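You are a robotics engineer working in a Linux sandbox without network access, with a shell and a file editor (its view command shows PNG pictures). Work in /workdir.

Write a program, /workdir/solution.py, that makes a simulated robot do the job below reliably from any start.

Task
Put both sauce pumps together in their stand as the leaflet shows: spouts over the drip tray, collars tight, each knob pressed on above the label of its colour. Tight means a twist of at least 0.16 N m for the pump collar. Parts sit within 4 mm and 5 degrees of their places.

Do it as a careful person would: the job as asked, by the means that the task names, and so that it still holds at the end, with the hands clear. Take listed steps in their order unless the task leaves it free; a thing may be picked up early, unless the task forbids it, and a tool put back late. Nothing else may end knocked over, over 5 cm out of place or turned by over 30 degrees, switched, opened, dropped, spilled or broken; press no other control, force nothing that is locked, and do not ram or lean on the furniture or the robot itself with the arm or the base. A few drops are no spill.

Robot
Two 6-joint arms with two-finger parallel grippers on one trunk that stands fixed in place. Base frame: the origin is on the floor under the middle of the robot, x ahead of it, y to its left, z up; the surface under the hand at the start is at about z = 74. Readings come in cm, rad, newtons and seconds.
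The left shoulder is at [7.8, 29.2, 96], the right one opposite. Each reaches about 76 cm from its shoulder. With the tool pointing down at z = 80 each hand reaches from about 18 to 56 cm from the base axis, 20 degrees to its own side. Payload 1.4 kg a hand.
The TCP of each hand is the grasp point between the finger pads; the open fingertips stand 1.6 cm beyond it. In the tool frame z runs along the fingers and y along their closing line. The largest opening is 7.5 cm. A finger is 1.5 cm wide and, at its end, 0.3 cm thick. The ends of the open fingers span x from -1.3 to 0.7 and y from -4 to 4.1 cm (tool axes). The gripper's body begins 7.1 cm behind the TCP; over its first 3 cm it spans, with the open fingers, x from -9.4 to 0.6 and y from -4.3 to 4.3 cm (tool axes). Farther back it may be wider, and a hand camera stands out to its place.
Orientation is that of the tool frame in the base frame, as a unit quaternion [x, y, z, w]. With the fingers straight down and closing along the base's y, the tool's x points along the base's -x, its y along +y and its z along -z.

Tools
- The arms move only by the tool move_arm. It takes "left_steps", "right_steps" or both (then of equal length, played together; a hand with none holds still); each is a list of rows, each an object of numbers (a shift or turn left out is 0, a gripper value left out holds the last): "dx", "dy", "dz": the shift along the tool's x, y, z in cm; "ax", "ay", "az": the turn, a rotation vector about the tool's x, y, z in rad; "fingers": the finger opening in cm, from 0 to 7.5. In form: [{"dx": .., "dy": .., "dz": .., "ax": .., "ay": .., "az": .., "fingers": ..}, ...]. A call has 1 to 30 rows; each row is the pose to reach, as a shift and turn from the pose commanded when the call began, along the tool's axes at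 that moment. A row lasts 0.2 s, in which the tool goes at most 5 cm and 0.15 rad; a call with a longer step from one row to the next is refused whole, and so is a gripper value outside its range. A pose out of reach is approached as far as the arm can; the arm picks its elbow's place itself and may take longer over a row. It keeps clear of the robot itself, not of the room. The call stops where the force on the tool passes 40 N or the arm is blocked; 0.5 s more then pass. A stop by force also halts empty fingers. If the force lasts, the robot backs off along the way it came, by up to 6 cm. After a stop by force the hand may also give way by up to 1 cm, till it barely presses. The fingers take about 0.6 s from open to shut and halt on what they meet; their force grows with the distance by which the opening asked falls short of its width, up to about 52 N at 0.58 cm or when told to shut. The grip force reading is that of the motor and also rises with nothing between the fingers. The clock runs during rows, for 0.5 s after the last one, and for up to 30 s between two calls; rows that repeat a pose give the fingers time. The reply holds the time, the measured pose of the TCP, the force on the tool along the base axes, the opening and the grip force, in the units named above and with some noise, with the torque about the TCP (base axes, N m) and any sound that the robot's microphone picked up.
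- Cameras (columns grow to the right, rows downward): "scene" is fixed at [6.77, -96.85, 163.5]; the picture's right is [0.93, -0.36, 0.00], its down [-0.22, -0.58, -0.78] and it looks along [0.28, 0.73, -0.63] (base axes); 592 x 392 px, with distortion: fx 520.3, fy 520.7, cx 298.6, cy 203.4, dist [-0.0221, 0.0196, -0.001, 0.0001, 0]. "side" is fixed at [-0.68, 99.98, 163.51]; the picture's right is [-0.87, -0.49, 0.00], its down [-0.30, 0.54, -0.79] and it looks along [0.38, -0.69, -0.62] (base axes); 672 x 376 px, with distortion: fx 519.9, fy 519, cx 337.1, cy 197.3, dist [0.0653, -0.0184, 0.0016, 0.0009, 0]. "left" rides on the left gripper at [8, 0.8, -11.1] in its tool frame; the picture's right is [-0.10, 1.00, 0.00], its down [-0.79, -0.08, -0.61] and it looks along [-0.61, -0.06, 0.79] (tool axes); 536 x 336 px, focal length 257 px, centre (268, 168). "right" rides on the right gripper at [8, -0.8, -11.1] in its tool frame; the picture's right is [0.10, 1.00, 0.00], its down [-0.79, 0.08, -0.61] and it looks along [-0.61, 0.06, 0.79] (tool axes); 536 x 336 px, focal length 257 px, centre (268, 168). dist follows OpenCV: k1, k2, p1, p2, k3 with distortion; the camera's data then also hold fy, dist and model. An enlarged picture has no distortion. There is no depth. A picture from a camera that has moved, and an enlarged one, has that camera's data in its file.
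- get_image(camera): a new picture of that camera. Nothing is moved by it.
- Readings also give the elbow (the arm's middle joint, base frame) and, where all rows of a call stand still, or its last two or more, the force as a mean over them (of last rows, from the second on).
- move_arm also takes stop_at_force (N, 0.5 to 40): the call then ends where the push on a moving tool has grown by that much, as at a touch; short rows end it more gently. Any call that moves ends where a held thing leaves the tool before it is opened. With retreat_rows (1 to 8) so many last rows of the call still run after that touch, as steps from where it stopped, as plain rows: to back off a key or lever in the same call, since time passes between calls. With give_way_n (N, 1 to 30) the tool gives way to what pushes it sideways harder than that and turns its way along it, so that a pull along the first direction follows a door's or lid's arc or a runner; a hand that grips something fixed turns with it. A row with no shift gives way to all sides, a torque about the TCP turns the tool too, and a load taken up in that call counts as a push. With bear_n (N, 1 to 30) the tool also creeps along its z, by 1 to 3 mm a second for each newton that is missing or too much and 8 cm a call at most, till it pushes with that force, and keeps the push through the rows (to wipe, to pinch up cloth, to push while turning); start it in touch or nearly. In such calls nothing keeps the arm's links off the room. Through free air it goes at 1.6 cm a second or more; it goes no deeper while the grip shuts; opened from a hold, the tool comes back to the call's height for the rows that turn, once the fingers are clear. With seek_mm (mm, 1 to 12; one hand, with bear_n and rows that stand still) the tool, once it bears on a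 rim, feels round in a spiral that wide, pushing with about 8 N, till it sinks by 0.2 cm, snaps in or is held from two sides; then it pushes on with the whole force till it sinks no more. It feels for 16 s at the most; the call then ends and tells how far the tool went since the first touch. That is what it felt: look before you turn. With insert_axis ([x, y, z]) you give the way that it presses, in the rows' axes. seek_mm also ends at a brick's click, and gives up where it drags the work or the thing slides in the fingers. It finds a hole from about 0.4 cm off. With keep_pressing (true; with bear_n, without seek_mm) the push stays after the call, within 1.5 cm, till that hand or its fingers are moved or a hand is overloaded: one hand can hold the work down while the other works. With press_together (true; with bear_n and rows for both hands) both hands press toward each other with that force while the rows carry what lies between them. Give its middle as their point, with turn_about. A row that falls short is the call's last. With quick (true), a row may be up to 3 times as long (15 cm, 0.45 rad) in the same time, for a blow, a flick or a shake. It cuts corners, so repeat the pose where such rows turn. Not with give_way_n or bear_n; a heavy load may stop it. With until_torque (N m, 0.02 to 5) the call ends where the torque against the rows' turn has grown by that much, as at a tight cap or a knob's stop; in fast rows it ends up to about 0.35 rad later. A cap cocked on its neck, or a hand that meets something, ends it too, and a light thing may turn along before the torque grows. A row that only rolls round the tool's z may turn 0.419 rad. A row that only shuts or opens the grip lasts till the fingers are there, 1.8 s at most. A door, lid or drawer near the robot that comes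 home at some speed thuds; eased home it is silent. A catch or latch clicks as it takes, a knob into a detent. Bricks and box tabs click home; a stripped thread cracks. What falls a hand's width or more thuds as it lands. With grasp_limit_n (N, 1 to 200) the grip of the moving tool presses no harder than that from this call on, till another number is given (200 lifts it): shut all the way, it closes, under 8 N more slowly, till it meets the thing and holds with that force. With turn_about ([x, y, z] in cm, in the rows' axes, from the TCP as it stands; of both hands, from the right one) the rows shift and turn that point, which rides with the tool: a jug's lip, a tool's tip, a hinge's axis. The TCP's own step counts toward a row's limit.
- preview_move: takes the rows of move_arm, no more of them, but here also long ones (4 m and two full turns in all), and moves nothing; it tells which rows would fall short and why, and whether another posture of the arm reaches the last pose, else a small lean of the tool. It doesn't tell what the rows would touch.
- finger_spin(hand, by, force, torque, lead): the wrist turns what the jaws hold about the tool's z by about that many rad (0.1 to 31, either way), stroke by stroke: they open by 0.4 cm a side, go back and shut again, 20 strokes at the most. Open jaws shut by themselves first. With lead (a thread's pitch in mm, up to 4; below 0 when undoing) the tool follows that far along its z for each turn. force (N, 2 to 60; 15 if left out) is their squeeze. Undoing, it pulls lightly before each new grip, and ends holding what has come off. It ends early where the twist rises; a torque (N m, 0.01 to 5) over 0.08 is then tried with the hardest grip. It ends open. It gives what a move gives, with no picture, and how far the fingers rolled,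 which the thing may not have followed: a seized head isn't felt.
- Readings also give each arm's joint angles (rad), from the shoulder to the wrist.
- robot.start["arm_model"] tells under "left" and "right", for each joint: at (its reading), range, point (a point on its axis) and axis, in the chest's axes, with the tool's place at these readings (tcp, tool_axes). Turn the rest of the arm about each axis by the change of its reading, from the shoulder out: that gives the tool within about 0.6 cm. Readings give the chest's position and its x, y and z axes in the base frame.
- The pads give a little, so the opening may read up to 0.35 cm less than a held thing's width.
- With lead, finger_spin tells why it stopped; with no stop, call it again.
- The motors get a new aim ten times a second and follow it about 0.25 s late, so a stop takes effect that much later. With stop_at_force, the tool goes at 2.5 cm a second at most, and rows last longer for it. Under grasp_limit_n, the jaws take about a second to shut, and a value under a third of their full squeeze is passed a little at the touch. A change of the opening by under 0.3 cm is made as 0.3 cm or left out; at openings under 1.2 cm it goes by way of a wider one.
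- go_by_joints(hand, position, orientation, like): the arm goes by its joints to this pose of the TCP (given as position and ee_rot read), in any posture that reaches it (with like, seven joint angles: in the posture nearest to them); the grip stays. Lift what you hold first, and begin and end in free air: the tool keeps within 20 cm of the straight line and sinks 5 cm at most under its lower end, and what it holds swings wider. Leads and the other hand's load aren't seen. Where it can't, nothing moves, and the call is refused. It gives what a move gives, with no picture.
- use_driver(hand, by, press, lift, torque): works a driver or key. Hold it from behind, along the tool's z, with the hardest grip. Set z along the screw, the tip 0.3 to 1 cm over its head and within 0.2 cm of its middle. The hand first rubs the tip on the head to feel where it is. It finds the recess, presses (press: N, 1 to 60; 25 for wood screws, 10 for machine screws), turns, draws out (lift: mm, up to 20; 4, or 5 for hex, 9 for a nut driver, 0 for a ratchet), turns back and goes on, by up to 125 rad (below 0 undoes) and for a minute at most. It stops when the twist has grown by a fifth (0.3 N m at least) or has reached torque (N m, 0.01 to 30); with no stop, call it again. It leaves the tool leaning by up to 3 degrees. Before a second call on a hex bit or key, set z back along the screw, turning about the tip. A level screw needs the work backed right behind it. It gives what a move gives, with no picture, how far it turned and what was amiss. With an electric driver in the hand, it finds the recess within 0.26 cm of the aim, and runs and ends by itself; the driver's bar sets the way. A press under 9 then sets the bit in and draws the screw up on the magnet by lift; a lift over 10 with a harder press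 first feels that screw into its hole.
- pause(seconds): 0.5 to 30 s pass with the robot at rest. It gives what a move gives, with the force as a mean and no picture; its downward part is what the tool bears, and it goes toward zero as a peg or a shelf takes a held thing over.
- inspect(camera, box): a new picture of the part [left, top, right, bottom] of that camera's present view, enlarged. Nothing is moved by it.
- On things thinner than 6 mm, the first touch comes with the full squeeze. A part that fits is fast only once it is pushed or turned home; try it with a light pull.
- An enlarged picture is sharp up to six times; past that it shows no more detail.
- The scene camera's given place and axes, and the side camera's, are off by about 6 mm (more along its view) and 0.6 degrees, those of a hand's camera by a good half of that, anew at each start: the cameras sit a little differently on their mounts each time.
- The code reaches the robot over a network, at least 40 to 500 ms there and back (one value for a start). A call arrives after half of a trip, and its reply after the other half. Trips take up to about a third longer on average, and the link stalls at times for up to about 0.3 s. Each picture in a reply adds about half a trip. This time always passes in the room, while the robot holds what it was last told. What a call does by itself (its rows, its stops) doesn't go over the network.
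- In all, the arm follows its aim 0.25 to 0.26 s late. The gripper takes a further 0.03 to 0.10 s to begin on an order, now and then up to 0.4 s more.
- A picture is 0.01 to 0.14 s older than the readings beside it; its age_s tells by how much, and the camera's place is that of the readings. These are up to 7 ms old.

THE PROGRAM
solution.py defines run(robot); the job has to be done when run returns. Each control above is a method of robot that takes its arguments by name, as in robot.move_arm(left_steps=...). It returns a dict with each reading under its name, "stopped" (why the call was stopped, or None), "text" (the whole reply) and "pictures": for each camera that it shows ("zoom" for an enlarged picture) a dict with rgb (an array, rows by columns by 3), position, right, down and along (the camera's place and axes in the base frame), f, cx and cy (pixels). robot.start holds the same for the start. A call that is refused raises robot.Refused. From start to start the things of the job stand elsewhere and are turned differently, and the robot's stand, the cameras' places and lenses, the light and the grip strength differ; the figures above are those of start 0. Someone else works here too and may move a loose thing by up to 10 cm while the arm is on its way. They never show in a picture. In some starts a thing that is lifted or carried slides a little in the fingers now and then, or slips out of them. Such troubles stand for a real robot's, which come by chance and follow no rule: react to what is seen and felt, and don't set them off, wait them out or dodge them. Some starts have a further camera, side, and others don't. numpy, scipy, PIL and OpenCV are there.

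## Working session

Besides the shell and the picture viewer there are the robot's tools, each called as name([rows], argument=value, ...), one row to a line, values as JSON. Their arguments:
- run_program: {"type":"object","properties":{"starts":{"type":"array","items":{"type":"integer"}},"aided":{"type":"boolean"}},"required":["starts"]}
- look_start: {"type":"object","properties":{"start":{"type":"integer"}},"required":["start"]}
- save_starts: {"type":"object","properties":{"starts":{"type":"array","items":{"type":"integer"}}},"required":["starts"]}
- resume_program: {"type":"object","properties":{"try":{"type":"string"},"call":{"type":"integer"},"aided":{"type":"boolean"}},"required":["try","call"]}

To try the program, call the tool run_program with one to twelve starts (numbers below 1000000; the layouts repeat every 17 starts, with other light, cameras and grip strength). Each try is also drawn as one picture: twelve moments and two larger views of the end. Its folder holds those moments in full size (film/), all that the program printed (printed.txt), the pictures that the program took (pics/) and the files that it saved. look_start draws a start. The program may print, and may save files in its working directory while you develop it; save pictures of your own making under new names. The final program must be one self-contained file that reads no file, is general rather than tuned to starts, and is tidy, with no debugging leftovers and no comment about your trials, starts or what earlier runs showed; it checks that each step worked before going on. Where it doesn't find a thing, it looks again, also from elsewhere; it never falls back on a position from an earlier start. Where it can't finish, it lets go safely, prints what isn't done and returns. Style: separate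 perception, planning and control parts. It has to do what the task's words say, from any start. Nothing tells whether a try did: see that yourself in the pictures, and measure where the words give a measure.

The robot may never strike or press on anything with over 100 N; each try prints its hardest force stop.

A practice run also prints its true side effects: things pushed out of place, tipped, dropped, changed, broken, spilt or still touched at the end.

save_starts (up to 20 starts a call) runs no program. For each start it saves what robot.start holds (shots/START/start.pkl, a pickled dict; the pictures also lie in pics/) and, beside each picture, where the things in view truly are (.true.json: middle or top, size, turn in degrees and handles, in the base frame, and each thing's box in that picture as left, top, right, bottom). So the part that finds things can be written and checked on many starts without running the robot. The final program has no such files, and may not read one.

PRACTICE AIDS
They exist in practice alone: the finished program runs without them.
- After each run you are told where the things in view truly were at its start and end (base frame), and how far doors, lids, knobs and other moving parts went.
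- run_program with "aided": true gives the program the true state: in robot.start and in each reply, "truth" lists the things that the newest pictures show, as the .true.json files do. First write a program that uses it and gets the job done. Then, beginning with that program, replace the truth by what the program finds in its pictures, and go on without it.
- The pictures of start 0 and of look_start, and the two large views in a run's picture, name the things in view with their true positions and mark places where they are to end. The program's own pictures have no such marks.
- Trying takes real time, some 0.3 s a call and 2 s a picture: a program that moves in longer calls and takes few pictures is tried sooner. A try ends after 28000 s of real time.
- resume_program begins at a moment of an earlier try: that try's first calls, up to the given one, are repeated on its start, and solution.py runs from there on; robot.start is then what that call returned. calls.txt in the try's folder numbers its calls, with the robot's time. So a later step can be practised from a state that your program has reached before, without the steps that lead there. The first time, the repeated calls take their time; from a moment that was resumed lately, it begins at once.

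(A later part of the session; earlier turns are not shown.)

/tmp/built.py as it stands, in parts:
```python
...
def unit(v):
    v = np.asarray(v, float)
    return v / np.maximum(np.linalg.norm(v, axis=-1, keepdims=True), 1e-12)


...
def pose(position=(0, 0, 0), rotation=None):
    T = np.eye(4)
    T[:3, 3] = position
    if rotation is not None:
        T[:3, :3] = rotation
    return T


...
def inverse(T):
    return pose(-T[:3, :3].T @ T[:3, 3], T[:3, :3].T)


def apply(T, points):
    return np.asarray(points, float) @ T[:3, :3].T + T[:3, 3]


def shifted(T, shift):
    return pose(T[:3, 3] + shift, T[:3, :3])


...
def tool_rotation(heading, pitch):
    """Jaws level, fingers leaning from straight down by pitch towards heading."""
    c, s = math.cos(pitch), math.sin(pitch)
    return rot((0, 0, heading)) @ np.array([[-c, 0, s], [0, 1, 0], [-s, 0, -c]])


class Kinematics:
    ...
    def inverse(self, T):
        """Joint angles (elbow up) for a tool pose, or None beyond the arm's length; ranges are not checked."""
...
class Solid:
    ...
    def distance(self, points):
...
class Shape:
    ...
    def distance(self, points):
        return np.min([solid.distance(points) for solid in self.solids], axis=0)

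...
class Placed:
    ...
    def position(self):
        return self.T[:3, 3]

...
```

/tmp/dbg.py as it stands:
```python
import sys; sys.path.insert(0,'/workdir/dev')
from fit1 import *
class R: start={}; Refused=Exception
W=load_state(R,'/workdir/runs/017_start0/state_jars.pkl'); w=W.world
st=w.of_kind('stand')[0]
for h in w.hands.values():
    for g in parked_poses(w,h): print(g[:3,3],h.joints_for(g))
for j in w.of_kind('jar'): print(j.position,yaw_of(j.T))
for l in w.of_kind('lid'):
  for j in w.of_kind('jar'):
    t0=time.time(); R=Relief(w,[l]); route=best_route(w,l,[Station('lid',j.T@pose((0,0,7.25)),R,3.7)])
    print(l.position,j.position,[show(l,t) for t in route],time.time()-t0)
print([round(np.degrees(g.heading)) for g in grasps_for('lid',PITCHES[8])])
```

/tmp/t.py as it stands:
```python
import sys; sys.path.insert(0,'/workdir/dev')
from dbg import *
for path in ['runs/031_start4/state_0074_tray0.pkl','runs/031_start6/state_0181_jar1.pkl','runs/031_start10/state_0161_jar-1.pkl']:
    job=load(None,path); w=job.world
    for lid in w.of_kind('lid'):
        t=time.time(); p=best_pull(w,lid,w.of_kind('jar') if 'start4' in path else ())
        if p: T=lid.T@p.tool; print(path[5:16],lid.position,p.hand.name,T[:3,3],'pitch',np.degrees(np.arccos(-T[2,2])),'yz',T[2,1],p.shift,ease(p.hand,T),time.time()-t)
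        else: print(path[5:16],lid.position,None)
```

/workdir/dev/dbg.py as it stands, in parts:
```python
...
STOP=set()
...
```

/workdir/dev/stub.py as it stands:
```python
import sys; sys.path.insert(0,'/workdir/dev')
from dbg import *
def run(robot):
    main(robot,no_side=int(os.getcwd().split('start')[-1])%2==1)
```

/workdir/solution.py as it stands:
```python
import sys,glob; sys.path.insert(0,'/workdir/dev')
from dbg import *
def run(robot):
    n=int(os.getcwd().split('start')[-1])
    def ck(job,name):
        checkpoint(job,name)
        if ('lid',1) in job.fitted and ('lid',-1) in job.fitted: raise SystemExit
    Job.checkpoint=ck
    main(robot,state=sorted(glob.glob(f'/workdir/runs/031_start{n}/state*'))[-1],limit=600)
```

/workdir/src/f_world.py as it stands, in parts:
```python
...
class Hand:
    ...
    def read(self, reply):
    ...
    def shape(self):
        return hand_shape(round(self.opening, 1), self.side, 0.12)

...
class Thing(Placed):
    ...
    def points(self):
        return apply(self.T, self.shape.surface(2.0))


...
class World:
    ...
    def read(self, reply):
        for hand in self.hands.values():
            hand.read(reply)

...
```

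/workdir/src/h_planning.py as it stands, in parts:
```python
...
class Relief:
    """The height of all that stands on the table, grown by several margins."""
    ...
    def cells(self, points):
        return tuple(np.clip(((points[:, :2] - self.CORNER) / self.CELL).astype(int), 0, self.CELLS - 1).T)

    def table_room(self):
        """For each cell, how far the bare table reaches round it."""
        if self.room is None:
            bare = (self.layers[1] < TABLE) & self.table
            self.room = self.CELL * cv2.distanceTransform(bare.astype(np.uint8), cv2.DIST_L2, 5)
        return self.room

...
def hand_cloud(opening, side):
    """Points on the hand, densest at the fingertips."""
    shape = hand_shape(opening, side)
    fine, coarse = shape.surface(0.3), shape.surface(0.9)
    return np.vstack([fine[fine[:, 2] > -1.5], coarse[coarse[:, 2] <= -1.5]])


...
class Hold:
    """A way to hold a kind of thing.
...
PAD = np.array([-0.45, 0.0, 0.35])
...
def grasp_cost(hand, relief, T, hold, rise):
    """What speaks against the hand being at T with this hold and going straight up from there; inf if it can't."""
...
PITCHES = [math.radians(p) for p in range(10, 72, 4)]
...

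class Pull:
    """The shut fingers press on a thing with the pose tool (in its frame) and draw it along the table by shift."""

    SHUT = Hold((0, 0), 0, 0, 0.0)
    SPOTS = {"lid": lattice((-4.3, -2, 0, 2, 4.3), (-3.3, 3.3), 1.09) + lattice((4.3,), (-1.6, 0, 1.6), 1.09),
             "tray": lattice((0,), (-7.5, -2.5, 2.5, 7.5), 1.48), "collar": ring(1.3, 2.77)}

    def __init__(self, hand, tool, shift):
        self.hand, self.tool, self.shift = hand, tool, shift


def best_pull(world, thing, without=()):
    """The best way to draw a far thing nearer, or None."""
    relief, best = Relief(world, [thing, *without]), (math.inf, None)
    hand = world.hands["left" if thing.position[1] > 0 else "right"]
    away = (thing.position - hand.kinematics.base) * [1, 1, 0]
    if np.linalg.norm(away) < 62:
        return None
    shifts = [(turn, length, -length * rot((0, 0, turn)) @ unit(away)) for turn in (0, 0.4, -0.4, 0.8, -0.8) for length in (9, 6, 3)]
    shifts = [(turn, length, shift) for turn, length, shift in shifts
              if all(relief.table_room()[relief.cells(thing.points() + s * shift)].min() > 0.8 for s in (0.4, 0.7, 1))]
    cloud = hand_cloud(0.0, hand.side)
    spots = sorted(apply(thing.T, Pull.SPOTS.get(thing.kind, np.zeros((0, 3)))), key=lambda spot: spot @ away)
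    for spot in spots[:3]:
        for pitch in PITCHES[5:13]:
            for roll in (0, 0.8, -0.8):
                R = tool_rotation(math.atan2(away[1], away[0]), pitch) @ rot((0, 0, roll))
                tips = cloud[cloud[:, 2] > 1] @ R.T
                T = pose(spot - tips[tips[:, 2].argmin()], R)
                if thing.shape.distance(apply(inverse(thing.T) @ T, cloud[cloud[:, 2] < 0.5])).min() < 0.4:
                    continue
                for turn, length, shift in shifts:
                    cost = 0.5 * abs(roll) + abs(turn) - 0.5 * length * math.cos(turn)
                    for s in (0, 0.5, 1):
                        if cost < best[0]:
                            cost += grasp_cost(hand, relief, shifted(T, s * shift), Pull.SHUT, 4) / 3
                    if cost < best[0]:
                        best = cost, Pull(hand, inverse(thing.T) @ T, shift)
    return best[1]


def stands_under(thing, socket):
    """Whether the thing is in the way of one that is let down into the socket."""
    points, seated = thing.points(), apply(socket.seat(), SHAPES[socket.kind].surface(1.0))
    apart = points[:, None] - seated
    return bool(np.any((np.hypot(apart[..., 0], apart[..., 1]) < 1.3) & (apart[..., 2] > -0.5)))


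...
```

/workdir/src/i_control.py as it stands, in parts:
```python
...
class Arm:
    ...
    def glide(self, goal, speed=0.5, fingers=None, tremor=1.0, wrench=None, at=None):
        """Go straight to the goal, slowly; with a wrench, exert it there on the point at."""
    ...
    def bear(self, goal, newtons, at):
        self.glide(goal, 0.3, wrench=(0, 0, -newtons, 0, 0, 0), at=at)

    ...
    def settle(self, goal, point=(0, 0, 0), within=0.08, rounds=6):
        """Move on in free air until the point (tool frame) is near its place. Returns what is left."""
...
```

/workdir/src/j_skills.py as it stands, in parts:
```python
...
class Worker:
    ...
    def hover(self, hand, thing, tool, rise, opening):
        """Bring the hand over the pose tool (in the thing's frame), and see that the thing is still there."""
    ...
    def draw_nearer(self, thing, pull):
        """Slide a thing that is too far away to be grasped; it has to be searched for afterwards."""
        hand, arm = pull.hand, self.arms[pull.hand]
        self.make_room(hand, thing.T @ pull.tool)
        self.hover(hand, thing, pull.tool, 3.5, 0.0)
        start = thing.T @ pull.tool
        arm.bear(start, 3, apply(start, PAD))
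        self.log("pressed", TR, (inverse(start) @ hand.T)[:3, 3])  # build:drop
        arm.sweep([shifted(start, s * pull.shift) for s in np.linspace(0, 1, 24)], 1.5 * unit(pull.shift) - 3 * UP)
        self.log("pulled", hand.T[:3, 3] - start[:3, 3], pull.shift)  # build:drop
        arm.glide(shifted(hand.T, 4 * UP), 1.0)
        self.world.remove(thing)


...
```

```bash
cd /workdir; grep -vE "^\[[0-9]+\] +(v[0-9]|down|in hand)" runs/032_start6/log.txt | cut -c1-150 | head -60
```

```text
[186]      truth lid [0.22 0.21 0.01] tilt 0 0
[191]    pressed [11.8, 2.1, 2.4, 2.2] [ 0.2  -0.22  0.16]
[192]    pulled [-9.17  2.07 -1.37] [-8.79  1.95  0.  ]
[196]    FOUND lid [ 77.6 -45.9  74. ] tilt 0 0.91 0.80 0.84
[204]      truth lid [0.13 0.13 0.  ] tilt 0 0
[209]    pressed [5.7, 2.7, 2.0, 0.8] [ 0.24 -0.15  0.17]
[210]    pulled [-9.37  1.98 -1.26] [-8.79  1.95  0.  ]
[214]    FOUND lid [ 77.5 -45.8  74. ] tilt 0 0.91 0.81 0.84
[222]      truth lid [0.19 0.15 0.  ] tilt 0 0
[227]    pressed [6.4, 2.0, 1.6, 2.1] [ 0.28 -0.11  0.02]
[228] STOP stopped in row 8 (right hand): the force on the tool passed its limit at 40 N (the readings are from after the stop); the commanded pose is
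[228] TROUBLE the arm was stopped on its way
[236]      truth lid [0.14 0.16 0.  ] tilt 0 0
[239]    pressed [5.6, 0.9] [ 0.23 -0.03  0.03]
[240]    pulled [-9.34  2.19 -1.15] [-8.79  1.94  0.  ]
[244]    FOUND lid [ 77.8 -46.1  74. ] tilt 0 0.89 0.80 0.84
[252]      truth lid [ 0.14  0.16 -0.  ] tilt 0 0
[255]    pressed [4.8, 1.0] [ 0.43 -0.23  0.14]
[256]    pulled [-9.36  2.04 -1.29] [-8.78  1.96  0.  ]
[260]    FOUND lid [ 78.8 -46.7  74. ] tilt 0 0.88 0.79 0.82
[268]      truth lid [ 0.16  0.06 -0.  ] tilt 0 0
[271]    pressed [4.5, 1.0] [ 0.16 -0.17  0.18]
[272]    pulled [-9.37  2.07 -1.24] [-8.77  2.02  0.  ]
[276]    FOUND lid [ 78.6 -46.7  74. ] tilt 0 0.87 0.81 0.84
[284]      truth lid [ 0.16  0.13 -0.01] tilt 0 0
[287]    pressed [4.5, 0.7] [ 0.16 -0.2   0.07]
[288]    pulled [-9.38  2.17 -1.23] [-8.77  2.02  0.  ]
[292]    FOUND lid [ 78.4 -46.7  74. ] tilt 0 0.85 0.83 0.84
[300]      truth lid [ 0.15  0.1  -0.01] tilt 0 0
[304]    pressed [4.9, 2.0, 0.7] [ 0.34 -0.3  -0.06]
[305]    pulled [-9.36  2.1  -1.23] [-8.77  2.02  0.  ]
[309]    FOUND lid [ 79.5 -47.2  74. ] tilt 0 0.85 0.80 0.85
[317]      truth lid [ 0.13  0.13 -0.01] tilt 0 0
[321]    pressed [5.2, 1.7, 0.7] [ 0.14 -0.19  0.11]
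[322]    pulled [-9.31  1.98 -1.24] [-8.76  2.05  0.  ]
[326]    FOUND lid [ 79.4 -47.2  74. ] tilt 0 0.88 0.81 0.84
[334]      truth lid [ 0.16  0.11 -0.01] tilt 0 0
[337]    pressed [4.5, 0.8] [ 0.09 -0.25  0.13]
[338]    pulled [-9.39  2.08 -1.21] [-8.76  2.06  0.  ]
[339] Traceback (most recent call last):
  File "/workdir/dev/dbg.py", line 108, in main
    (then(job) if then else job.steps() if state else job.do()); print('DONE',R[0].n,round(time.time()-T0),round(time.process_time()))
                            ~~~~~~~~~^^
  File "/workdir/src/k_job.py", line 41, in steps
    self.persist(self.fit, kind, side)
    ~~~~~~~~~~~~^^^^^^^^^^^^^^^^^^^^^^
  File "/workdir/src/k_job.py", line 62, in persist
    raise Trouble(reason)
i_control.Trouble: the arm was stopped on its way
```

```bash
cd /workdir; python3 - <<'EOF'
def sub(path, old, new):
    s=open(path).read(); assert s.count(old)==1, (path, old[:60]); open(path,'w').write(s.replace(old,new))
H='src/h_planning.py'; J='src/j_skills.py'
s=open(H).read(); a=s.index("class Pull:"); b=s.index("def stands_under")
s=s[:a]+'''class Pull:
    """The shut fingers hook into a lid's neck with the pose tool (in its frame) and draw it along the table by shift."""

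    SHUT = Hold((0, 0), 0, 0, 0.0)

    def __init__(self, hand, tool, shift):
        self.hand, self.tool, self.shift = hand, tool, shift


def hooked(lid, hand, R):
    """The pose with this rotation at which the shut fingers rest in the neck, and how deep; None if they can't."""
    cloud = hand_cloud(0.0, hand.side)
    tips = (cloud[cloud[:, 2] > -1.5] - [-0.2, 0, 1.6]) @ R.T + 0.2 * unit(R[:, 2] * [1, 1, 0])
    lowest = tips[np.hypot(tips[:, 0], tips[:, 1]) > 1.3, 2].min()
    T = pose(apply(lid.T, (NECK_X, 0, NECK_TOP - lowest)) + 0.2 * unit(R[:, 2] * [1, 1, 0]) - R @ [-0.2, 0, 1.6], R)
    if lid.shape.distance(apply(inverse(lid.T) @ T, cloud[cloud[:, 2] < -1.5])).min() < 0.25:
        return None
    return T, lowest - tips[:, 2].min()


def best_pull(world, thing, without=()):
    """The best way to draw a far lid nearer, or None."""
    relief, best = Relief(world, [thing, *without]), (math.inf, None)
    hand = world.hands["left" if thing.position[1] > 0 else "right"]
    away = (apply(thing.T, (NECK_X, 0, 0)) - hand.kinematics.base) * [1, 1, 0]
    if thing.kind != "lid" or np.linalg.norm(away) < 64:
        return None
    shifts = [-length * rot((0, 0, turn)) @ unit(away) for turn in (0, 0.3, -0.3, 0.6, -0.6) for length in (10, 7, 4)]
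    shifts = [shift for shift in shifts
              if all(relief.table_room()[relief.cells(thing.points() + s * shift)].min() > 0.8 for s in (0.4, 0.7, 1))]
    for pitch in PITCHES[6:14]:
        for roll in (0, 0.5, -0.5, 1.0, -1.0, 1.5, -1.5, 1.8, -1.8):
            hook = hooked(thing, hand, tool_rotation(math.atan2(away[1], away[0]), pitch) @ rot((0, 0, roll)))
            for shift in shifts if hook else ():
                cost = 0.6 * shift @ unit(away) + 0.1 * np.linalg.norm(shift) - 3 * min(hook[1], 1.0)
                for s in (0, 0.5, 1):
                    if cost < best[0]:
                        cost += grasp_cost(hand, relief, shifted(hook[0], s * shift), Pull.SHUT, 3) / 3
                if cost < best[0]:
                    best = cost, Pull(hand, inverse(thing.T) @ hook[0], shift)
    return best[1]


'''+s[b:]
open(H,'w').write(s)
sub(J,"""        self.hover(hand, thing, pull.tool, 3.5, 0.0)
        start = thing.T @ pull.tool
        arm.bear(start, 3, apply(start, PAD))
""","""        self.hover(hand, thing, pull.tool, 3, 0.0)
        start = thing.T @ pull.tool
        arm.settle(shifted(start, 0.5 * UP), within=0.12, rounds=3)
        arm.bear(start, 1, apply(start, PAD))
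""")
sub(J,"1.5 * unit(pull.shift) - 3 * UP)","-1.0 * UP)")
sub(J,"arm.glide(shifted(hand.T, 4 * UP), 1.0)\n        self.world.remove","arm.glide(shifted(hand.T, 4 * UP), 0.8)\n        self.world.remove")
EOF
sed -i "s/'yz',T\[2,1\]/'yz %.2f'%T[2,1],'depth %.2f'%hooked(lid,p.hand,T[:3,:3])[1]/" /tmp/t.py; timeout 300 python3 /tmp/t.py
sed -i "s/^    Job.checkpoint=ck/    Job.checkpoint=ck; Job.TRIES=4/" solution.py
```

```text
031_start4/ [ 76.16 -22.68  73.98] right [ 75.32 -21.84  77.33] pitch 58.00000000000003 yz -0.71 depth 0.56 [-9.93 -1.19  0.  ] 0.15233686949851397 0.6828598976135254
031_start4/ [65.26 33.86 74.  ] None
031_start6/ [ 77.82 -45.97  74.  ] right [ 75.77 -45.01  77.35] pitch 58.00000000000003 yz -0.71 depth 0.56 [-9.78  2.08  0.  ] 0.1521065477589865 0.5921823978424072
031_start6/ [57.47 21.76 74.  ] None
031_start10 [ 68.39 -29.04  74.  ] None
031_start10 [77.55 39.36 74.  ] left [75.15 39.58 77.36] pitch 58.00000000000001 yz 0.71 depth 0.56 [-9.91 -1.35  0.  ] 0.20906572200667148 0.5679030418395996
```

resume_program(try="031_start6", call=181, aided=true)

```text
start 6: the program ran to its end; ended at 600 s after 154 calls; force stops 0; side effects: none; picture: runs/033_start6/film.png
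truly, at the start (base frame, cm): sauce jar middle [63.0, 6.9, 78.0], turned -59.0 degrees; pump lid middle [59.4, 22.0, 76.8], turned 89.0 degrees; pump barrel middle [46.9, -7.7, 79.0], turned 0.0 degrees; pump plunger middle [45.5, 16.2, 81.1], turned -90.0 degrees; sauce jar middle [62.1, -32.7, 78.0], turned -12.0 degrees; pump lid middle [79.6, -46.9, 76.8], turned 44.0 degrees; pump barrel middle [45.5, 31.2, 79.0], turned -56.0 degrees; pump plunger middle [45.5, 5.2, 81.1], turned -90.0 degrees; drip tray middle [38.8, -12.1, 74.9], turned -102.0 degrees; pump collar middle [49.0, -44.7, 75.4], turned -27.0 degrees; red pump knob middle [47.4, -34.3, 75.5], turned 99.0 degrees; pump collar middle [37.2, -36.2, 75.4], turned 68.0 degrees; yellow pump knob middle [48.1, -26.8, 75.5], turned 162.0 degrees; herb dip pot middle [54.5, 32.5, 75.1], turned -80.0 degrees
truly, at the end (base frame, cm): sauce jar middle [61.5, -8.3, 78.4], turned -90.0 degrees; pump lid middle [59.8, -8.2, 84.5], turned -90.0 degrees; pump barrel middle [39.3, -28.5, 79.0], turned -33.0 degrees; pump plunger middle [45.5, 16.2, 81.1], turned -90.0 degrees; sauce jar middle [61.4, -18.9, 78.4], turned 90.0 degrees; pump lid middle [59.7, -18.9, 84.5], turned -90.0 degrees; pump barrel middle [45.5, 31.2, 79.0], turned -56.0 degrees; pump plunger middle [45.5, 5.2, 81.1], turned -90.0 degrees; drip tray middle [52.4, -13.5, 75.3], turned -90.0 degrees; pump collar middle [49.0, -44.7, 75.4], turned -27.0 degrees; red pump knob middle [47.4, -34.3, 75.5], turned 99.0 degrees; pump collar middle [37.2, -36.2, 75.4], turned 68.0 degrees; yellow pump knob middle [48.1, -26.8, 75.5], turned 162.0 degrees; sauce pump leaflet middle [85.1, -9.0, 87.3], turned -90.0 degrees; pizza box right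 lid wing middle [40.9, 54.7, 74.1], turned to 0.0 degrees (shut 90.0, open 0.0); pizza box lid flap middle [51.5, 43.9, 74.1], turned to 0.0 degrees (shut 90.0, open 0.0)
truly, parts that move: pizza box right lid wing turns from 90 (shut) to 0 (open) degrees: 0 at the start, 0 to 0 on the way, 0 at the end; pizza box lid flap turns from 90 (shut) to 0 (open) degrees: 0 at the start, 0 to 0 on the way, 0 at the end
EXIT  335
```

```bash
cd /workdir; grep -vE "^\[[0-9]+\] +(v[0-9]|down|in hand)" runs/033_start6/log.txt | cut -c1-150 | head -40
```

```text
[186]      truth lid [0.2  0.19 0.01] tilt 0 0
[193]    pressed [9.1, 3.2, 1.7, 0.6] [0.16 0.19 0.22]
[194]    pulled [-9.4   1.86 -0.02] [-9.78  2.08  0.  ]
[198]    FOUND lid [ 69.  -44.2  74. ] tilt 0 0.90 0.80 0.79
[201] MOVE lid [ 69. -44.  74.] 135 tilt 0 cost 2.9 right p 50 h -15 -30 to [40. -7. 74.] 120 t21
[206]      truth lid [0.09 0.1  0.  ] tilt 0 0
[213]    closed 3.49 [1.6, 1.4, 1.5, 0.5]
[220]      truth lid [ 0.   -0.12  0.03] tilt 2 2
[230]      truth lid [ 0.01 -0.06 -0.  ] tilt 0 0
[230]    released [0.14 0.14 0.01] [-0.03 -0.04 -0.4 ]
[230] MOVE lid [39. -7. 74.] 120 tilt 0 cost 2.8 right p 42 h 110 -11 to [ 61. -19.  82.] -1 t43
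[236]      truth lid [ 0.   -0.07  0.  ] tilt 0 0
[241]    closed 3.46 [0.5]
[248]      truth lid [0.   0.03 0.01] tilt 1 1
[253]      truth lid [-0.01  0.03  0.03] tilt 1 1
[257]    lined up [5.2, 3.3, 1.7, 0.8, 0.5] [-0.02  0.05  1.2 ] [0.46 0.43 0.63]
[267]      truth lid [ 0.02  0.09 -0.01] tilt 0 0
[267]    released [ 0.16 -0.06  0.05] [ 0.   -0.01 -0.3 ]
[267] SAVED lid-1
[267] MOVE lid [57. 22. 74.] 179 tilt 0 cost 2.5 left p 34 h 9 -90 to [39. -7. 74.] 80 t78
[273]      truth lid [-0.17  0.04  0.02] tilt 0 0
[278]    closed 3.45 [1.7, 0.6]
[285]      truth lid [-0.04 -0.11 -0.04] tilt 1 1
[295]      truth lid [-0.03 -0.09  0.01] tilt 0 0
[295]    released [0.15 0.14 0.  ] [ 0.03  0.   -0.13]
[295] MOVE lid [39. -7. 74.] 80 tilt 0 cost 2.8 right p 46 h 100 19 to [61. -8. 82.] -1 t100
[301]      truth lid [-0.02 -0.07  0.  ] tilt 0 0
[308]    closed 3.44 [1.4, 0.9]
[314]      truth lid [-0.08  0.03  0.03] tilt 1 1
[319]      truth lid [-0.04 -0.07 -0.05] tilt 1 1
[325]    lined up [5.0, 2.5, 2.0, 1.4, 1.6, 1.9, 1.1] [ 0.11 -0.04  1.24] [0.44 0.58 0.65]
[335]      truth lid [-0.04  0.07 -0.01] tilt 0 0
[335]    released [0.16 0.11 0.05] [-0.02 -0.06  0.32]
[335] SAVED lid1
```

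```bash
cd /workdir; cp dev/stub.py solution.py
cat > dev/sum.sh <<'EOF'
#!/bin/bash
# usage: sum.sh RUN
for d in /workdir/runs/$1_start*; do echo "== $(basename $d) $(tail -1 $d/printed.txt | cut -c1-100)"; grep -hE "TROUBLE|SHORT|STOP|OFF TRUTH|HEARD (thud|crack)|twists|CHECK|pulled" $d/log.txt | cut -c1-${2:-110} | head -${3:-14}; done
EOF
chmod +x dev/sum.sh
```

```text
(no output)
```

run_program(starts=[36,38,22,25,44,29,47,31], aided=true)

```text
start 36: the program ran to its end; ended at 1734 s after 841 calls; force stops 0; side effects: none; picture: runs/034_start36/film.png
truly, at the start (base frame, cm): sauce jar middle [47.0, 26.0, 78.0], turned -82.0 degrees; pump lid middle [49.3, 38.3, 76.8], turned -86.0 degrees; pump barrel middle [27.8, 24.7, 79.0], turned 152.0 degrees; pump plunger middle [35.5, 36.2, 81.1], turned -90.0 degrees; sauce jar middle [54.6, -14.5, 78.0], turned 92.0 degrees; pump lid middle [54.4, -26.3, 76.8], turned -86.0 degrees; pump barrel middle [59.2, 14.9, 79.0], turned -55.0 degrees; pump plunger middle [35.5, 25.2, 81.1], turned -90.0 degrees; drip tray middle [29.2, 7.3, 74.9], turned 91.0 degrees; pump collar middle [41.9, -8.5, 75.4], turned 173.0 degrees; red pump knob middle [31.5, -22.2, 75.5], turned 101.0 degrees; pump collar middle [26.9, -12.8, 75.4], turned 34.0 degrees; yellow pump knob middle [39.7, -24.1, 75.5], turned -123.0 degrees; herb dip pot middle [44.5, 52.5, 75.1], turned -80.0 degrees; chilli dip pot middle [55.5, 52.5, 75.1], turned -105.0 degrees; sauce pump leaflet middle [75.0, 12.9, 87.3], turned -83.0 degrees
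truly, at the end (base frame, cm): sauce jar middle [51.5, 11.8, 78.4], turned -92.0 degrees; pump lid middle [49.5, 11.8, 84.5], turned -90.0 degrees; pump barrel middle [52.5, 11.9, 80.6], turned 106.0 degrees; pump plunger middle [52.6, 11.8, 82.9], turned -117.0 degrees; sauce jar middle [51.5, 1.2, 78.4], turned 88.0 degrees; pump lid middle [49.6, 1.2, 84.5], turned -90.0 degrees; pump barrel middle [52.6, 1.2, 80.6], turned -76.0 degrees; pump plunger middle [52.7, 1.3, 82.9], turned -142.0 degrees; drip tray middle [42.4, 6.6, 75.3], turned 90.0 degrees; pump collar middle [52.6, 11.8, 84.8], turned -165.0 degrees; red pump knob middle [52.6, 11.8, 89.9], turned 142.0 degrees; pump collar middle [52.7, 1.2, 84.8], turned 75.0 degrees; yellow pump knob middle [52.7, 1.3, 89.9], turned -102.0 degrees; herb dip pot middle [44.5, 52.5, 75.1], turned -80.0 degrees; pizza box lid flap middle [41.5, 63.9, 74.1], turned to 0.0 degrees (shut 90.0, open 0.0); chilli dip pot middle [55.5, 52.5, 75.1], turned -105.0 degrees
truly, parts that move: pizza box lid flap turns from 90 (shut) to 0 (open) degrees: 0 at the start, 0 to 0 on the way, 0 at the end
DONE 841 860 69

start 38: the program ran to its end; ended at 1952 s after 1032 calls; force stops 0; side effects: none; picture: runs/034_start38/film.png
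truly, at the start (base frame, cm): sauce jar middle [65.5, 18.2, 78.0], turned -6.0 degrees; pump lid middle [63.8, 33.2, 76.8], turned -81.0 degrees; pump barrel middle [44.8, 51.2, 79.0], turned -70.0 degrees; pump plunger middle [45.5, 31.2, 81.1], turned -90.0 degrees; sauce jar middle [61.1, -15.4, 78.0], turned 97.0 degrees; pump lid middle [75.8, -24.8, 76.8], turned -17.0 degrees; pump barrel middle [37.4, 21.6, 79.0], turned -131.0 degrees; pump plunger middle [45.5, 20.2, 81.1], turned -90.0 degrees; drip tray middle [43.0, 0.5, 74.9], turned 96.0 degrees; pump collar middle [36.9, -18.2, 75.4], turned 72.0 degrees; red pump knob middle [55.7, -25.5, 75.5], turned -54.0 degrees; pump collar middle [47.8, -25.3, 75.4], turned -8.0 degrees; yellow pump knob middle [36.1, -25.5, 75.5], turned 85.0 degrees; herb dip pot middle [54.5, 47.5, 75.1], turned -80.0 degrees
truly, at the end (base frame, cm): sauce jar middle [61.5, 6.8, 78.4], turned -92.0 degrees; pump lid middle [59.6, 6.8, 84.5], turned -90.0 degrees; pump barrel middle [62.6, 6.7, 80.6], turned -127.0 degrees; pump plunger middle [62.6, 6.7, 82.9], turned -108.0 degrees; sauce jar middle [61.6, -3.8, 78.4], turned 89.0 degrees; pump lid middle [59.7, -3.8, 84.5], turned -90.0 degrees; pump barrel middle [62.9, -3.8, 80.6], turned -170.0 degrees; pump plunger middle [62.9, -3.8, 82.9], turned -119.0 degrees; drip tray middle [52.4, 1.6, 75.3], turned 90.0 degrees; pump collar middle [62.6, 6.8, 84.8], turned 113.0 degrees; red pump knob middle [62.6, 6.7, 89.9], turned 7.0 degrees; pump collar middle [62.8, -3.7, 84.8], turned -8.0 degrees; yellow pump knob middle [62.9, -3.8, 89.9], turned 56.0 degrees; herb dip pot middle [54.5, 47.5, 75.1], turned -80.0 degrees; pizza box lid flap middle [51.5,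 58.9, 74.1], turned to 0.0 degrees (shut 90.0, open 0.0)
truly, parts that move: pizza box lid flap turns from 90 (shut) to 0 (open) degrees: 0 at the start, 0 to 0 on the way, 0 at the end; pizza box right lid wing turns from 90 (shut) to 0 (open) degrees: 0 at the start, 0 to 0 on the way, 0 at the end
82 TROUBLE the arm was stopped on its way
DONE 1032 1067 82

start 22: the program ran to its end; ended at 647 s after 397 calls; force stops 0; side effects: none; picture: runs/034_start22/film.png
truly, at the start (base frame, cm): sauce jar middle [62.3, 16.5, 78.0], turned 85.0 degrees; pump lid middle [54.0, 33.1, 76.8], turned -32.0 degrees; pump barrel middle [32.1, 27.3, 79.0], turned 165.0 degrees; pump plunger middle [40.5, 31.2, 81.1], turned -90.0 degrees; sauce jar middle [54.1, -19.2, 78.0], turned -94.0 degrees; pump lid middle [62.1, -32.3, 76.8], turned -91.0 degrees; pump barrel middle [34.0, 33.0, 79.0], turned 175.0 degrees; pump plunger middle [40.5, 20.2, 81.1], turned -90.0 degrees; drip tray middle [40.7, -11.5, 74.9], turned -75.0 degrees; pump collar middle [44.5, -30.6, 75.4], turned 33.0 degrees; red pump knob middle [31.9, -31.1, 75.5], turned -86.0 degrees; pump collar middle [31.3, -16.5, 75.4], turned -6.0 degrees; yellow pump knob middle [33.1, 7.6, 75.5], turned 88.0 degrees; herb dip pot middle [49.5, 47.5, 75.1], turned -80.0 degrees; chilli dip pot middle [60.5, 47.5, 75.1], turned -105.0 degrees; pizza box lid flap middle [46.5, 58.9, 74.1], turned to 0.0 degrees (shut 90.0, open 0.0)
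truly, at the end (base frame, cm): sauce jar middle [62.3, 16.5, 78.0], turned 85.0 degrees; pump lid middle [54.0, 33.1, 76.8], turned -32.0 degrees; pump barrel middle [32.1, 27.3, 79.0], turned 165.0 degrees; pump plunger middle [40.5, 31.2, 81.1], turned -90.0 degrees; sauce jar middle [54.1, -19.2, 78.0], turned -94.0 degrees; pump lid middle [62.1, -32.3, 76.8], turned -91.0 degrees; pump barrel middle [34.0, 33.0, 79.0], turned 175.0 degrees; pump plunger middle [40.5, 20.2, 81.1], turned -90.0 degrees; drip tray middle [47.5, 1.6, 75.3], turned -90.0 degrees; pump collar middle [44.5, -30.6, 75.4], turned 33.0 degrees; red pump knob middle [31.9, -31.1, 75.5], turned -86.0 degrees; pump collar middle [31.3, -16.5, 75.4], turned -6.0 degrees; yellow pump knob middle [33.1, 7.6, 75.5], turned 88.0 degrees; herb dip pot middle [49.5, 47.5, 75.1], turned -80.0 degrees; pizza box lid flap middle [46.5, 58.9, 74.1], turned to 0.0 degrees (shut 90.0, open 0.0); chilli dip pot middle [60.5, 47.5, 75.1], turned -105.0 degrees
truly, parts that move: pizza box lid flap turns from 90 (shut) to 0 (open) degrees: 0 at the start, 0 to 0 on the way, 0 at the end
63 TROUBLE something holds the hand back
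73 TROUBLE the tray is not where it was
117 TROUBLE a tray was not found
157 TROUBLE a tray was not found
197 TROUBLE a tray was not found
237 TROUBLE a tray was not found
277 TROUBLE a tray was not found
317 TROUBLE a tray was not found
357 TROUBLE a tray was not found
397 TROUBLE a tray was not found
Stopped: a tray was not found. Not done: the drip tray, the jars, the lids, the barrels, the plungers, the collars, the knobs.

start 25: the program ran to its end; ended at 1569 s after 750 calls; force stops 0; side effects: none; picture: runs/034_start25/film.png
truly, at the start (base frame, cm): sauce jar middle [55.2, 19.0, 78.0], turned 162.0 degrees; pump lid middle [55.9, 33.8, 76.8], turned -85.0 degrees; pump barrel middle [40.6, 48.2, 79.0], turned 7.0 degrees; pump plunger middle [40.5, 31.2, 81.1], turned -90.0 degrees; sauce jar middle [60.1, -16.7, 78.0], turned 40.0 degrees; pump lid middle [55.3, -31.3, 76.8], turned -87.0 degrees; pump barrel middle [31.1, 21.8, 79.0], turned 127.0 degrees; pump plunger middle [40.5, 20.2, 81.1], turned -90.0 degrees; drip tray middle [35.0, -12.3, 74.9], turned -91.0 degrees; pump collar middle [47.1, -14.0, 75.4], turned 54.0 degrees; red pump knob middle [40.5, -35.2, 75.5], turned 90.0 degrees; pump collar middle [33.4, -36.2, 75.4], turned 9.0 degrees; yellow pump knob middle [43.1, -21.9, 75.5], turned 91.0 degrees; herb dip pot middle [49.5, 47.5, 75.1], turned -80.0 degrees; chilli dip pot middle [60.5, 47.5, 75.1], turned -105.0 degrees
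truly, at the end (base frame, cm): sauce jar middle [56.5, 6.9, 78.4], turned 88.0 degrees; pump lid middle [54.6, 6.9, 84.5], turned -90.0 degrees; pump barrel middle [57.7, 6.9, 80.6], turned -49.0 degrees; pump plunger middle [57.6, 6.9, 82.9], turned -109.0 degrees; sauce jar middle [56.4, -3.9, 78.4], turned 88.0 degrees; pump lid middle [54.5, -3.9, 84.5], turned -90.0 degrees; pump barrel middle [57.6, -3.9, 80.6], turned 86.0 degrees; pump plunger middle [57.7, -3.9, 82.9], turned -106.0 degrees; drip tray middle [47.6, 1.6, 75.3], turned -90.0 degrees; pump collar middle [57.7, 6.9, 84.8], turned 75.0 degrees; red pump knob middle [57.6, 6.9, 89.9], turned 171.0 degrees; pump collar middle [57.5, -3.9, 84.8], turned -11.0 degrees; yellow pump knob middle [57.6, -3.9, 89.9], turned 101.0 degrees; herb dip pot middle [49.5, 47.5, 75.1], turned -80.0 degrees; pizza box lid flap middle [46.5, 58.9, 74.1], turned to 0.0 degrees (shut 90.0, open 0.0); chilli dip pot middle [60.5, 47.5, 75.1], turned -105.0 degrees
truly, parts that move: pizza box lid flap turns from 90 (shut) to 0 (open) degrees: 0 at the start, 0 to 0 on the way, 0 at the end; pizza box right lid wing turns from 90 (shut) to 0 (open) degrees: 0 at the start, 0 to 0 on the way, 0 at the end
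DONE 750 802 54

start 44: the program ran to its end; ended at 541 s after 298 calls; force stops 0; side effects: none; picture: runs/034_start44/film.png
truly, at the start (base frame, cm): sauce jar middle [56.2, 23.2, 78.0], turned 171.0 degrees; pump lid middle [79.3, 39.1, 76.8], turned 80.0 degrees; pump barrel middle [38.5, 20.8, 79.0], turned 112.0 degrees; pump plunger middle [45.5, 36.2, 81.1], turned -90.0 degrees; sauce jar middle [63.3, -11.3, 78.0], turned -179.0 degrees; pump lid middle [69.4, -30.6, 76.8], turned 32.0 degrees; pump barrel middle [38.7, 48.9, 79.0], turned 119.0 degrees; pump plunger middle [45.5, 25.2, 81.1], turned -90.0 degrees; drip tray middle [41.4, 5.2, 74.9], turned -86.0 degrees; pump collar middle [48.6, -9.8, 75.4], turned 59.0 degrees; red pump knob middle [35.7, -9.1, 75.5], turned 157.0 degrees; pump collar middle [46.6, -18.8, 75.4], turned 103.0 degrees; yellow pump knob middle [36.9, -20.0, 75.5], turned -6.0 degrees; herb dip pot middle [54.5, 52.5, 75.1], turned -80.0 degrees
truly, at the end (base frame, cm): sauce jar middle [61.6, 12.0, 78.4], turned 91.0 degrees; pump lid middle [59.8, 11.9, 84.5], turned -90.0 degrees; pump barrel middle [38.5, 20.8, 79.0], turned 112.0 degrees; pump plunger middle [45.5, 36.2, 81.1], turned -90.0 degrees; sauce jar middle [61.5, 1.1, 78.4], turned -90.0 degrees; pump lid middle [46.4, 4.0, 78.1], turned -29.0 degrees; pump barrel middle [38.7, 48.9, 79.0], turned 119.0 degrees; pump plunger middle [45.5, 25.2, 81.1], turned -90.0 degrees; drip tray middle [52.4, 6.5, 75.3], turned -90.0 degrees; pump collar middle [48.6, -9.8, 75.4], turned 59.0 degrees; red pump knob middle [35.7, -9.1, 75.5], turned 157.0 degrees; pump collar middle [46.6, -18.8, 75.4], turned 103.0 degrees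; yellow pump knob middle [36.9, -20.0, 75.5], turned -6.0 degrees; herb dip pot middle [54.5, 52.5, 75.1], turned -80.0 degrees
truly, parts that move: pizza box lid flap turns from 90 (shut) to 0 (open) degrees: 0 at the start, 0 to 0 on the way, 0 at the end
287 TROUBLE the arm was stopped on its way
298 TROUBLE the lid can't be reached
298 TROUBLE the lid can't be reached
298 TROUBLE the lid can't be reached
298 TROUBLE the lid can't be reached
298 TROUBLE the lid can't be reached
298 TROUBLE the lid can't be reached
298 TROUBLE the lid can't be reached
298 TROUBLE the lid can't be reached
Stopped: the lid can't be reached. Not done: the lids, the barrels, the plungers, the collars, the knobs.

start 29: the program ran to its end; ended at 1821 s after 905 calls; force stops 0; side effects: none; picture: runs/034_start29/film.png
truly, at the start (base frame, cm): sauce jar middle [67.3, 12.8, 78.0], turned -106.0 degrees; pump lid middle [67.4, 29.0, 76.8], turned -71.0 degrees; pump barrel middle [54.0, 12.9, 79.0], turned -15.0 degrees; pump plunger middle [45.5, 26.2, 81.1], turned -90.0 degrees; sauce jar middle [68.6, -22.3, 78.0], turned 178.0 degrees; pump lid middle [61.9, -36.0, 76.8], turned -94.0 degrees; pump barrel middle [37.9, 23.0, 79.0], turned 103.0 degrees; pump plunger middle [45.5, 15.2, 81.1], turned -90.0 degrees; drip tray middle [41.1, -10.9, 74.9], turned 89.0 degrees; pump collar middle [56.3, -24.0, 75.4], turned -158.0 degrees; red pump knob middle [36.2, -34.8, 75.5], turned 135.0 degrees; pump collar middle [46.0, -26.8, 75.4], turned 23.0 degrees; yellow pump knob middle [47.3, -35.8, 75.5], turned -103.0 degrees; herb dip pot middle [54.5, 42.5, 75.1], turned -80.0 degrees
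truly, at the end (base frame, cm): sauce jar middle [61.3, 1.9, 78.4], turned -90.0 degrees; pump lid middle [59.5, 1.8, 84.5], turned -90.0 degrees; pump barrel middle [62.5, -8.9, 80.6], turned -62.0 degrees; pump plunger middle [62.6, 1.8, 82.9], turned -111.0 degrees; sauce jar middle [61.4, -8.8, 78.4], turned -92.0 degrees; pump lid middle [59.4, -8.9, 84.5], turned -90.0 degrees; pump barrel middle [62.6, 1.8, 80.6], turned 154.0 degrees; pump plunger middle [62.4, -8.9, 82.9], turned -124.0 degrees; drip tray middle [52.5, -3.4, 75.3], turned 90.0 degrees; pump collar middle [62.5, 1.8, 84.8], turned -142.0 degrees; red pump knob middle [62.6, 1.8, 89.9], turned 113.0 degrees; pump collar middle [62.5, -8.9, 84.8], turned 41.0 degrees; yellow pump knob middle [62.4, -8.9, 89.9], turned -74.0 degrees; herb dip pot middle [54.5, 42.5, 75.1], turned -80.0 degrees; pizza box lid flap middle [51.5, 53.9, 74.1], turned to 0.0 degrees (shut 90.0, open 0.0); pizza box right lid wing middle [40.9, 64.7, 74.1], turned to 0.0 degrees (shut 90.0, open 0.0)
truly, parts that move: pizza box lid flap turns from 90 (shut) to 0 (open) degrees: 0 at the start, 0 to 0 on the way, 0 at the end; pizza box right lid wing turns from 90 (shut) to 0 (open) degrees: 0 at the start, 0 to 0 on the way, 0 at the end
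76 TROUBLE the jar is not where it was
DONE 905 956 62

start 47: the program ran to its end; ended at 706 s after 365 calls; force stops 0; side effects: none; picture: runs/034_start47/film.png
truly, at the start (base frame, cm): sauce jar middle [50.5, 28.2, 78.0], turned 3.0 degrees; pump lid middle [67.2, 34.3, 76.8], turned 19.0 degrees; pump barrel middle [36.6, 41.3, 79.0], turned 23.0 degrees; pump plunger middle [40.5, 36.2, 81.1], turned -90.0 degrees; sauce jar middle [58.3, -11.9, 78.0], turned -177.0 degrees; pump lid middle [57.7, -27.6, 76.8], turned -87.0 degrees; pump barrel middle [32.2, 20.9, 79.0], turned -38.0 degrees; pump plunger middle [40.5, 25.2, 81.1], turned -90.0 degrees; drip tray middle [37.2, 2.7, 74.9], turned 77.0 degrees; pump collar middle [35.9, -16.6, 75.4], turned 124.0 degrees; red pump knob middle [44.5, -20.6, 75.5], turned 88.0 degrees; pump collar middle [65.9, -2.1, 75.4], turned 90.0 degrees; yellow pump knob middle [31.1, -28.4, 75.5], turned 116.0 degrees; herb dip pot middle [49.5, 52.5, 75.1], turned -80.0 degrees
truly, at the end (base frame, cm): sauce jar middle [56.7, 12.0, 78.4], turned -90.0 degrees; pump lid middle [55.1, 12.0, 84.5], turned -90.0 degrees; pump barrel middle [58.2, 12.0, 80.6], turned -22.0 degrees; pump plunger middle [58.3, 12.0, 82.9], turned -122.0 degrees; sauce jar middle [56.5, 1.4, 78.4], turned -90.0 degrees; pump lid middle [54.8, 1.4, 84.5], turned -90.0 degrees; pump barrel middle [57.9, 1.3, 80.6], turned 2.0 degrees; pump plunger middle [57.9, 1.4, 82.9], turned -100.0 degrees; drip tray middle [47.6, 6.6, 75.3], turned 90.0 degrees; pump collar middle [35.9, -16.6, 75.4], turned 124.0 degrees; red pump knob middle [44.5, -20.6, 75.5], turned 88.0 degrees; pump collar middle [65.9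, -2.1, 75.4], turned 90.0 degrees; yellow pump knob middle [31.1, -28.4, 75.5], turned 116.0 degrees; herb dip pot middle [49.5, 52.5, 75.1], turned -80.0 degrees; pizza box lid flap middle [46.5, 63.9, 74.1], turned to 0.0 degrees (shut 90.0, open 0.0); chilli dip pot middle [60.5, 52.5, 75.1], turned -105.0 degrees
truly, parts that move: pizza box lid flap turns from 90 (shut) to 0 (open) degrees: 0 at the start, 0 to 0 on the way, 0 at the end
41 TROUBLE the tray is not where it was
364 TROUBLE the collar can't be reached
364 TROUBLE the collar can't be reached
364 TROUBLE the collar can't be reached
364 TROUBLE the collar can't be reached
364 TROUBLE the collar can't be reached
364 TROUBLE the collar can't be reached
364 TROUBLE the collar can't be reached
364 TROUBLE the collar can't be reached
364 TROUBLE the collar can't be reached
364 TROUBLE the collar can't be reached
Stopped: the collar can't be reached. Not done: the collars, the knobs.

start 31: the program ran to its end; ended at 1777 s after 842 calls; force stops 0; side effects: none; picture: runs/034_start31/film.png
truly, at the start (base frame, cm): sauce jar middle [60.9, 10.0, 78.0], turned -9.0 degrees; pump lid middle [64.7, 22.9, 76.8], turned -91.0 degrees; pump barrel middle [52.9, 24.7, 79.0], turned -43.0 degrees; pump plunger middle [45.5, 21.2, 81.1], turned -90.0 degrees; sauce jar middle [60.7, -25.7, 78.0], turned -87.0 degrees; pump lid middle [66.7, -42.7, 76.8], turned 3.0 degrees; pump barrel middle [51.2, 10.2, 79.0], turned 37.0 degrees; pump plunger middle [45.5, 10.2, 81.1], turned -90.0 degrees; drip tray middle [37.2, -5.6, 74.9], turned 71.0 degrees; pump collar middle [40.2, -20.4, 75.4], turned 24.0 degrees; red pump knob middle [47.8, -19.1, 75.5], turned 29.0 degrees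; pump collar middle [46.0, -31.5, 75.4], turned -143.0 degrees; yellow pump knob middle [56.0, -41.7, 75.5], turned -106.0 degrees; pizza box right lid wing middle [40.9, 59.7, 74.1], turned to 0.0 degrees (shut 90.0, open 0.0); pizza box lid flap middle [51.5, 48.9, 74.1], turned to 0.0 degrees (shut 90.0, open 0.0); herb dip pot middle [54.5, 37.5, 75.1], turned -80.0 degrees
truly, at the end (base frame, cm): sauce jar middle [61.5, -3.2, 78.4], turned -92.0 degrees; pump lid middle [59.7, -3.2, 84.5], turned -90.0 degrees; pump barrel middle [62.8, -3.2, 80.6], turned -5.0 degrees; pump plunger middle [62.8, -3.2, 82.9], turned -121.0 degrees; sauce jar middle [61.5, -13.8, 78.4], turned -92.0 degrees; pump lid middle [59.7, -13.8, 84.5], turned -90.0 degrees; pump barrel middle [62.8, -13.7, 80.6], turned -38.0 degrees; pump plunger middle [62.8, -13.7, 82.9], turned -126.0 degrees; drip tray middle [52.6, -8.4, 75.3], turned 90.0 degrees; pump collar middle [62.8, -3.1, 84.8], turned -6.0 degrees; red pump knob middle [62.8, -3.2, 89.9], turned 9.0 degrees; pump collar middle [62.8, -13.8, 84.8], turned -132.0 degrees; yellow pump knob middle [62.8, -13.7, 89.9], turned -77.0 degrees; herb dip pot middle [54.5, 37.5, 75.1], turned -80.0 degrees; pizza box lid flap middle [51.5, 48.9, 74.1], turned to 0.0 degrees (shut 90.0, open 0.0); pizza box right lid wing middle [40.9, 59.7, 74.1], turned to 0.0 degrees (shut 90.0, open 0.0)
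truly, parts that move: pizza box right lid wing turns from 90 (shut) to 0 (open) degrees: 0 at the start, 0 to 0 on the way, 0 at the end; pizza box lid flap turns from 90 (shut) to 0 (open) degrees: 0 at the start, 0 to 0 on the way, 0 at the end
DONE 842 891 64
```

```bash
cd /workdir; dev/sum.sh 034
```

```text
== 034_start22 Stopped: a tray was not found. Not done: the drip tray, the jars, the lids, the barrels, the plunger
[63] TROUBLE something holds the hand back
[65] SHORT
[73] OFF TRUTH tray [-0.58 -0.02 -0.92] tilt 45 6
[73] TROUBLE the tray is not where it was
[117] TROUBLE a tray was not found
[157] TROUBLE a tray was not found
[197] TROUBLE a tray was not found
[237] TROUBLE a tray was not found
[277] TROUBLE a tray was not found
[317] TROUBLE a tray was not found
[357] TROUBLE a tray was not found
[397] TROUBLE a tray was not found
== 034_start25 DONE 750 802 54
[498]    twists [0.1  0.21 0.31 0.39] [0.06, 0.24, 0.32, 0.34]
[637]    twists [0.13 0.25 0.25 0.33 0.39] [0.17, 0.21, 0.25, 0.27, 0.35]
[681] OFF TRUTH knob [ 0.36 -0.12 -0.  ] tilt 0 0
[747] CHECK 1 0.12 0.0 [array([0.03, 5.38, 0.39]), array([0.  , 5.42, 7.72]), array([1.16, 5.36, 1.61]), array
[750] CHECK -1 0.18 -0.1 [array([-0.04, -5.38,  0.38]), array([-0.16, -5.4 ,  7.74]), array([ 1.05, -5.44,  1.
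== 034_start29 DONE 905 956 62
[76] OFF TRUTH jar [-2.66  0.87  0.  ] tilt 0 0
[76] TROUBLE the jar is not where it was
[564]    twists [0.14 0.48 0.51] [0.17, 0.45, 0.51]
[737]    twists [0.18 0.28 0.35 0.3 ] [0.13, 0.33, 0.3, 0.32]
[859] CHECK 1 0.36 -0.1 [array([-0.22,  5.54,  0.45]), array([-0.35,  5.47,  7.73]), array([0.9 , 5.46, 1.61])
[905] CHECK -1 0.2 -0.2 [array([-0.07, -5.29,  0.42]), array([-0.19, -5.39,  7.74]), array([ 0.99, -5.45,  1.6
== 034_start31 DONE 842 891 64
[592]    twists [0.25 0.37 0.53] [0.2, 0.32, 0.43]
[741]    twists [0.22 0.45 0.5 ] [0.15, 0.35, 0.42]
[839] CHECK 1 0.1 0.1 [array([0.04, 5.38, 0.4 ]), array([0.07, 5.36, 7.72]), array([1.26, 5.36, 1.6 ]), array(
[842] CHECK -1 0.06 -0.4 [array([-0.04, -5.24,  0.44]), array([ 0.05, -5.28,  7.73]), array([ 1.36, -5.29,  1.
== 034_start36 DONE 841 860 69
[183] OFF TRUTH lid [ 0.36 -0.09 -0.01] tilt 0 0
[223] OFF TRUTH lid [-0.32 -0.16  0.  ] tilt 0 0
[401] OFF TRUTH plunger [0.38 0.06 0.  ] tilt 0 0
[560]    twists [0.28 0.4  0.41] [0.36, 0.41, 0.48]
[720]    twists [0.2  0.42 0.44] [0.22, 0.46, 0.48]
[837] CHECK 1 0.1 -0.2 [array([0.01, 5.28, 0.42]), array([-0.11,  5.31,  7.73]), array([1.14, 5.32, 1.63]), ar
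[841] CHECK -1 0.02 0.1 [array([ 0.  , -5.3 ,  0.44]), array([-0.03, -5.32,  7.72]), array([ 1.17, -5.33,  1.6
== 034_start38 DONE 1032 1067 82
[82] STOP stopped in row 7 (left hand): the held thing left the tool; the commanded pose is now the measured o
[82] TROUBLE the arm was stopped on its way
[181]    pulled [-9.27 -1.26  0.12] [-9.93 -1.16  0.  ]
[642]    twists [0.22 0.4  0.42] [0.11, 0.41, 0.49]
[822]    twists [0.22 0.44 0.49] [0.22, 0.41, 0.4]
[987] CHECK 1 0.07 -0.0 [array([0.02, 5.35, 0.4 ]), array([-0.07,  5.25,  7.73]), array([1.15, 5.23, 1.61]), a
[991] CHECK -1 0.25 0.2 [array([ 0.21, -5.24,  0.46]), array([ 0.23, -5.25,  7.73]), array([ 1.47, -5.28,  1.6
== 034_start44 Stopped: the lid can't be reached. Not done: the lids, the barrels, the plungers, the collars, the k
[169]    pulled [-9.66 -1.12  0.03] [-9.92 -1.28  0.  ]
[287] STOP stopped in row 15 (right hand): the held thing left the tool; the commanded pose is now the measure
[287] TROUBLE the arm was stopped on its way
[298] TROUBLE the lid can't be reached
[298] TROUBLE the lid can't be reached
[298] TROUBLE the lid can't be reached
[298] TROUBLE the lid can't be reached
[298] TROUBLE the lid can't be reached
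[298] TROUBLE the lid can't be reached
[298] TROUBLE the lid can't be reached
[298] TROUBLE the lid can't be reached
== 034_start47 Stopped: the collar can't be reached. Not done: the collars, the knobs.
[41] OFF TRUTH tray [-0.93 -1.03  0.01] tilt 0 0
[41] TROUBLE the tray is not where it was
[364] TROUBLE the collar can't be reached
[364] TROUBLE the collar can't be reached
[364] TROUBLE the collar can't be reached
[364] TROUBLE the collar can't be reached
[364] TROUBLE the collar can't be reached
[364] TROUBLE the collar can't be reached
[364] TROUBLE the collar can't be reached
[364] TROUBLE the collar can't be reached
[364] TROUBLE the collar can't be reached
[364] TROUBLE the collar can't be reached
```

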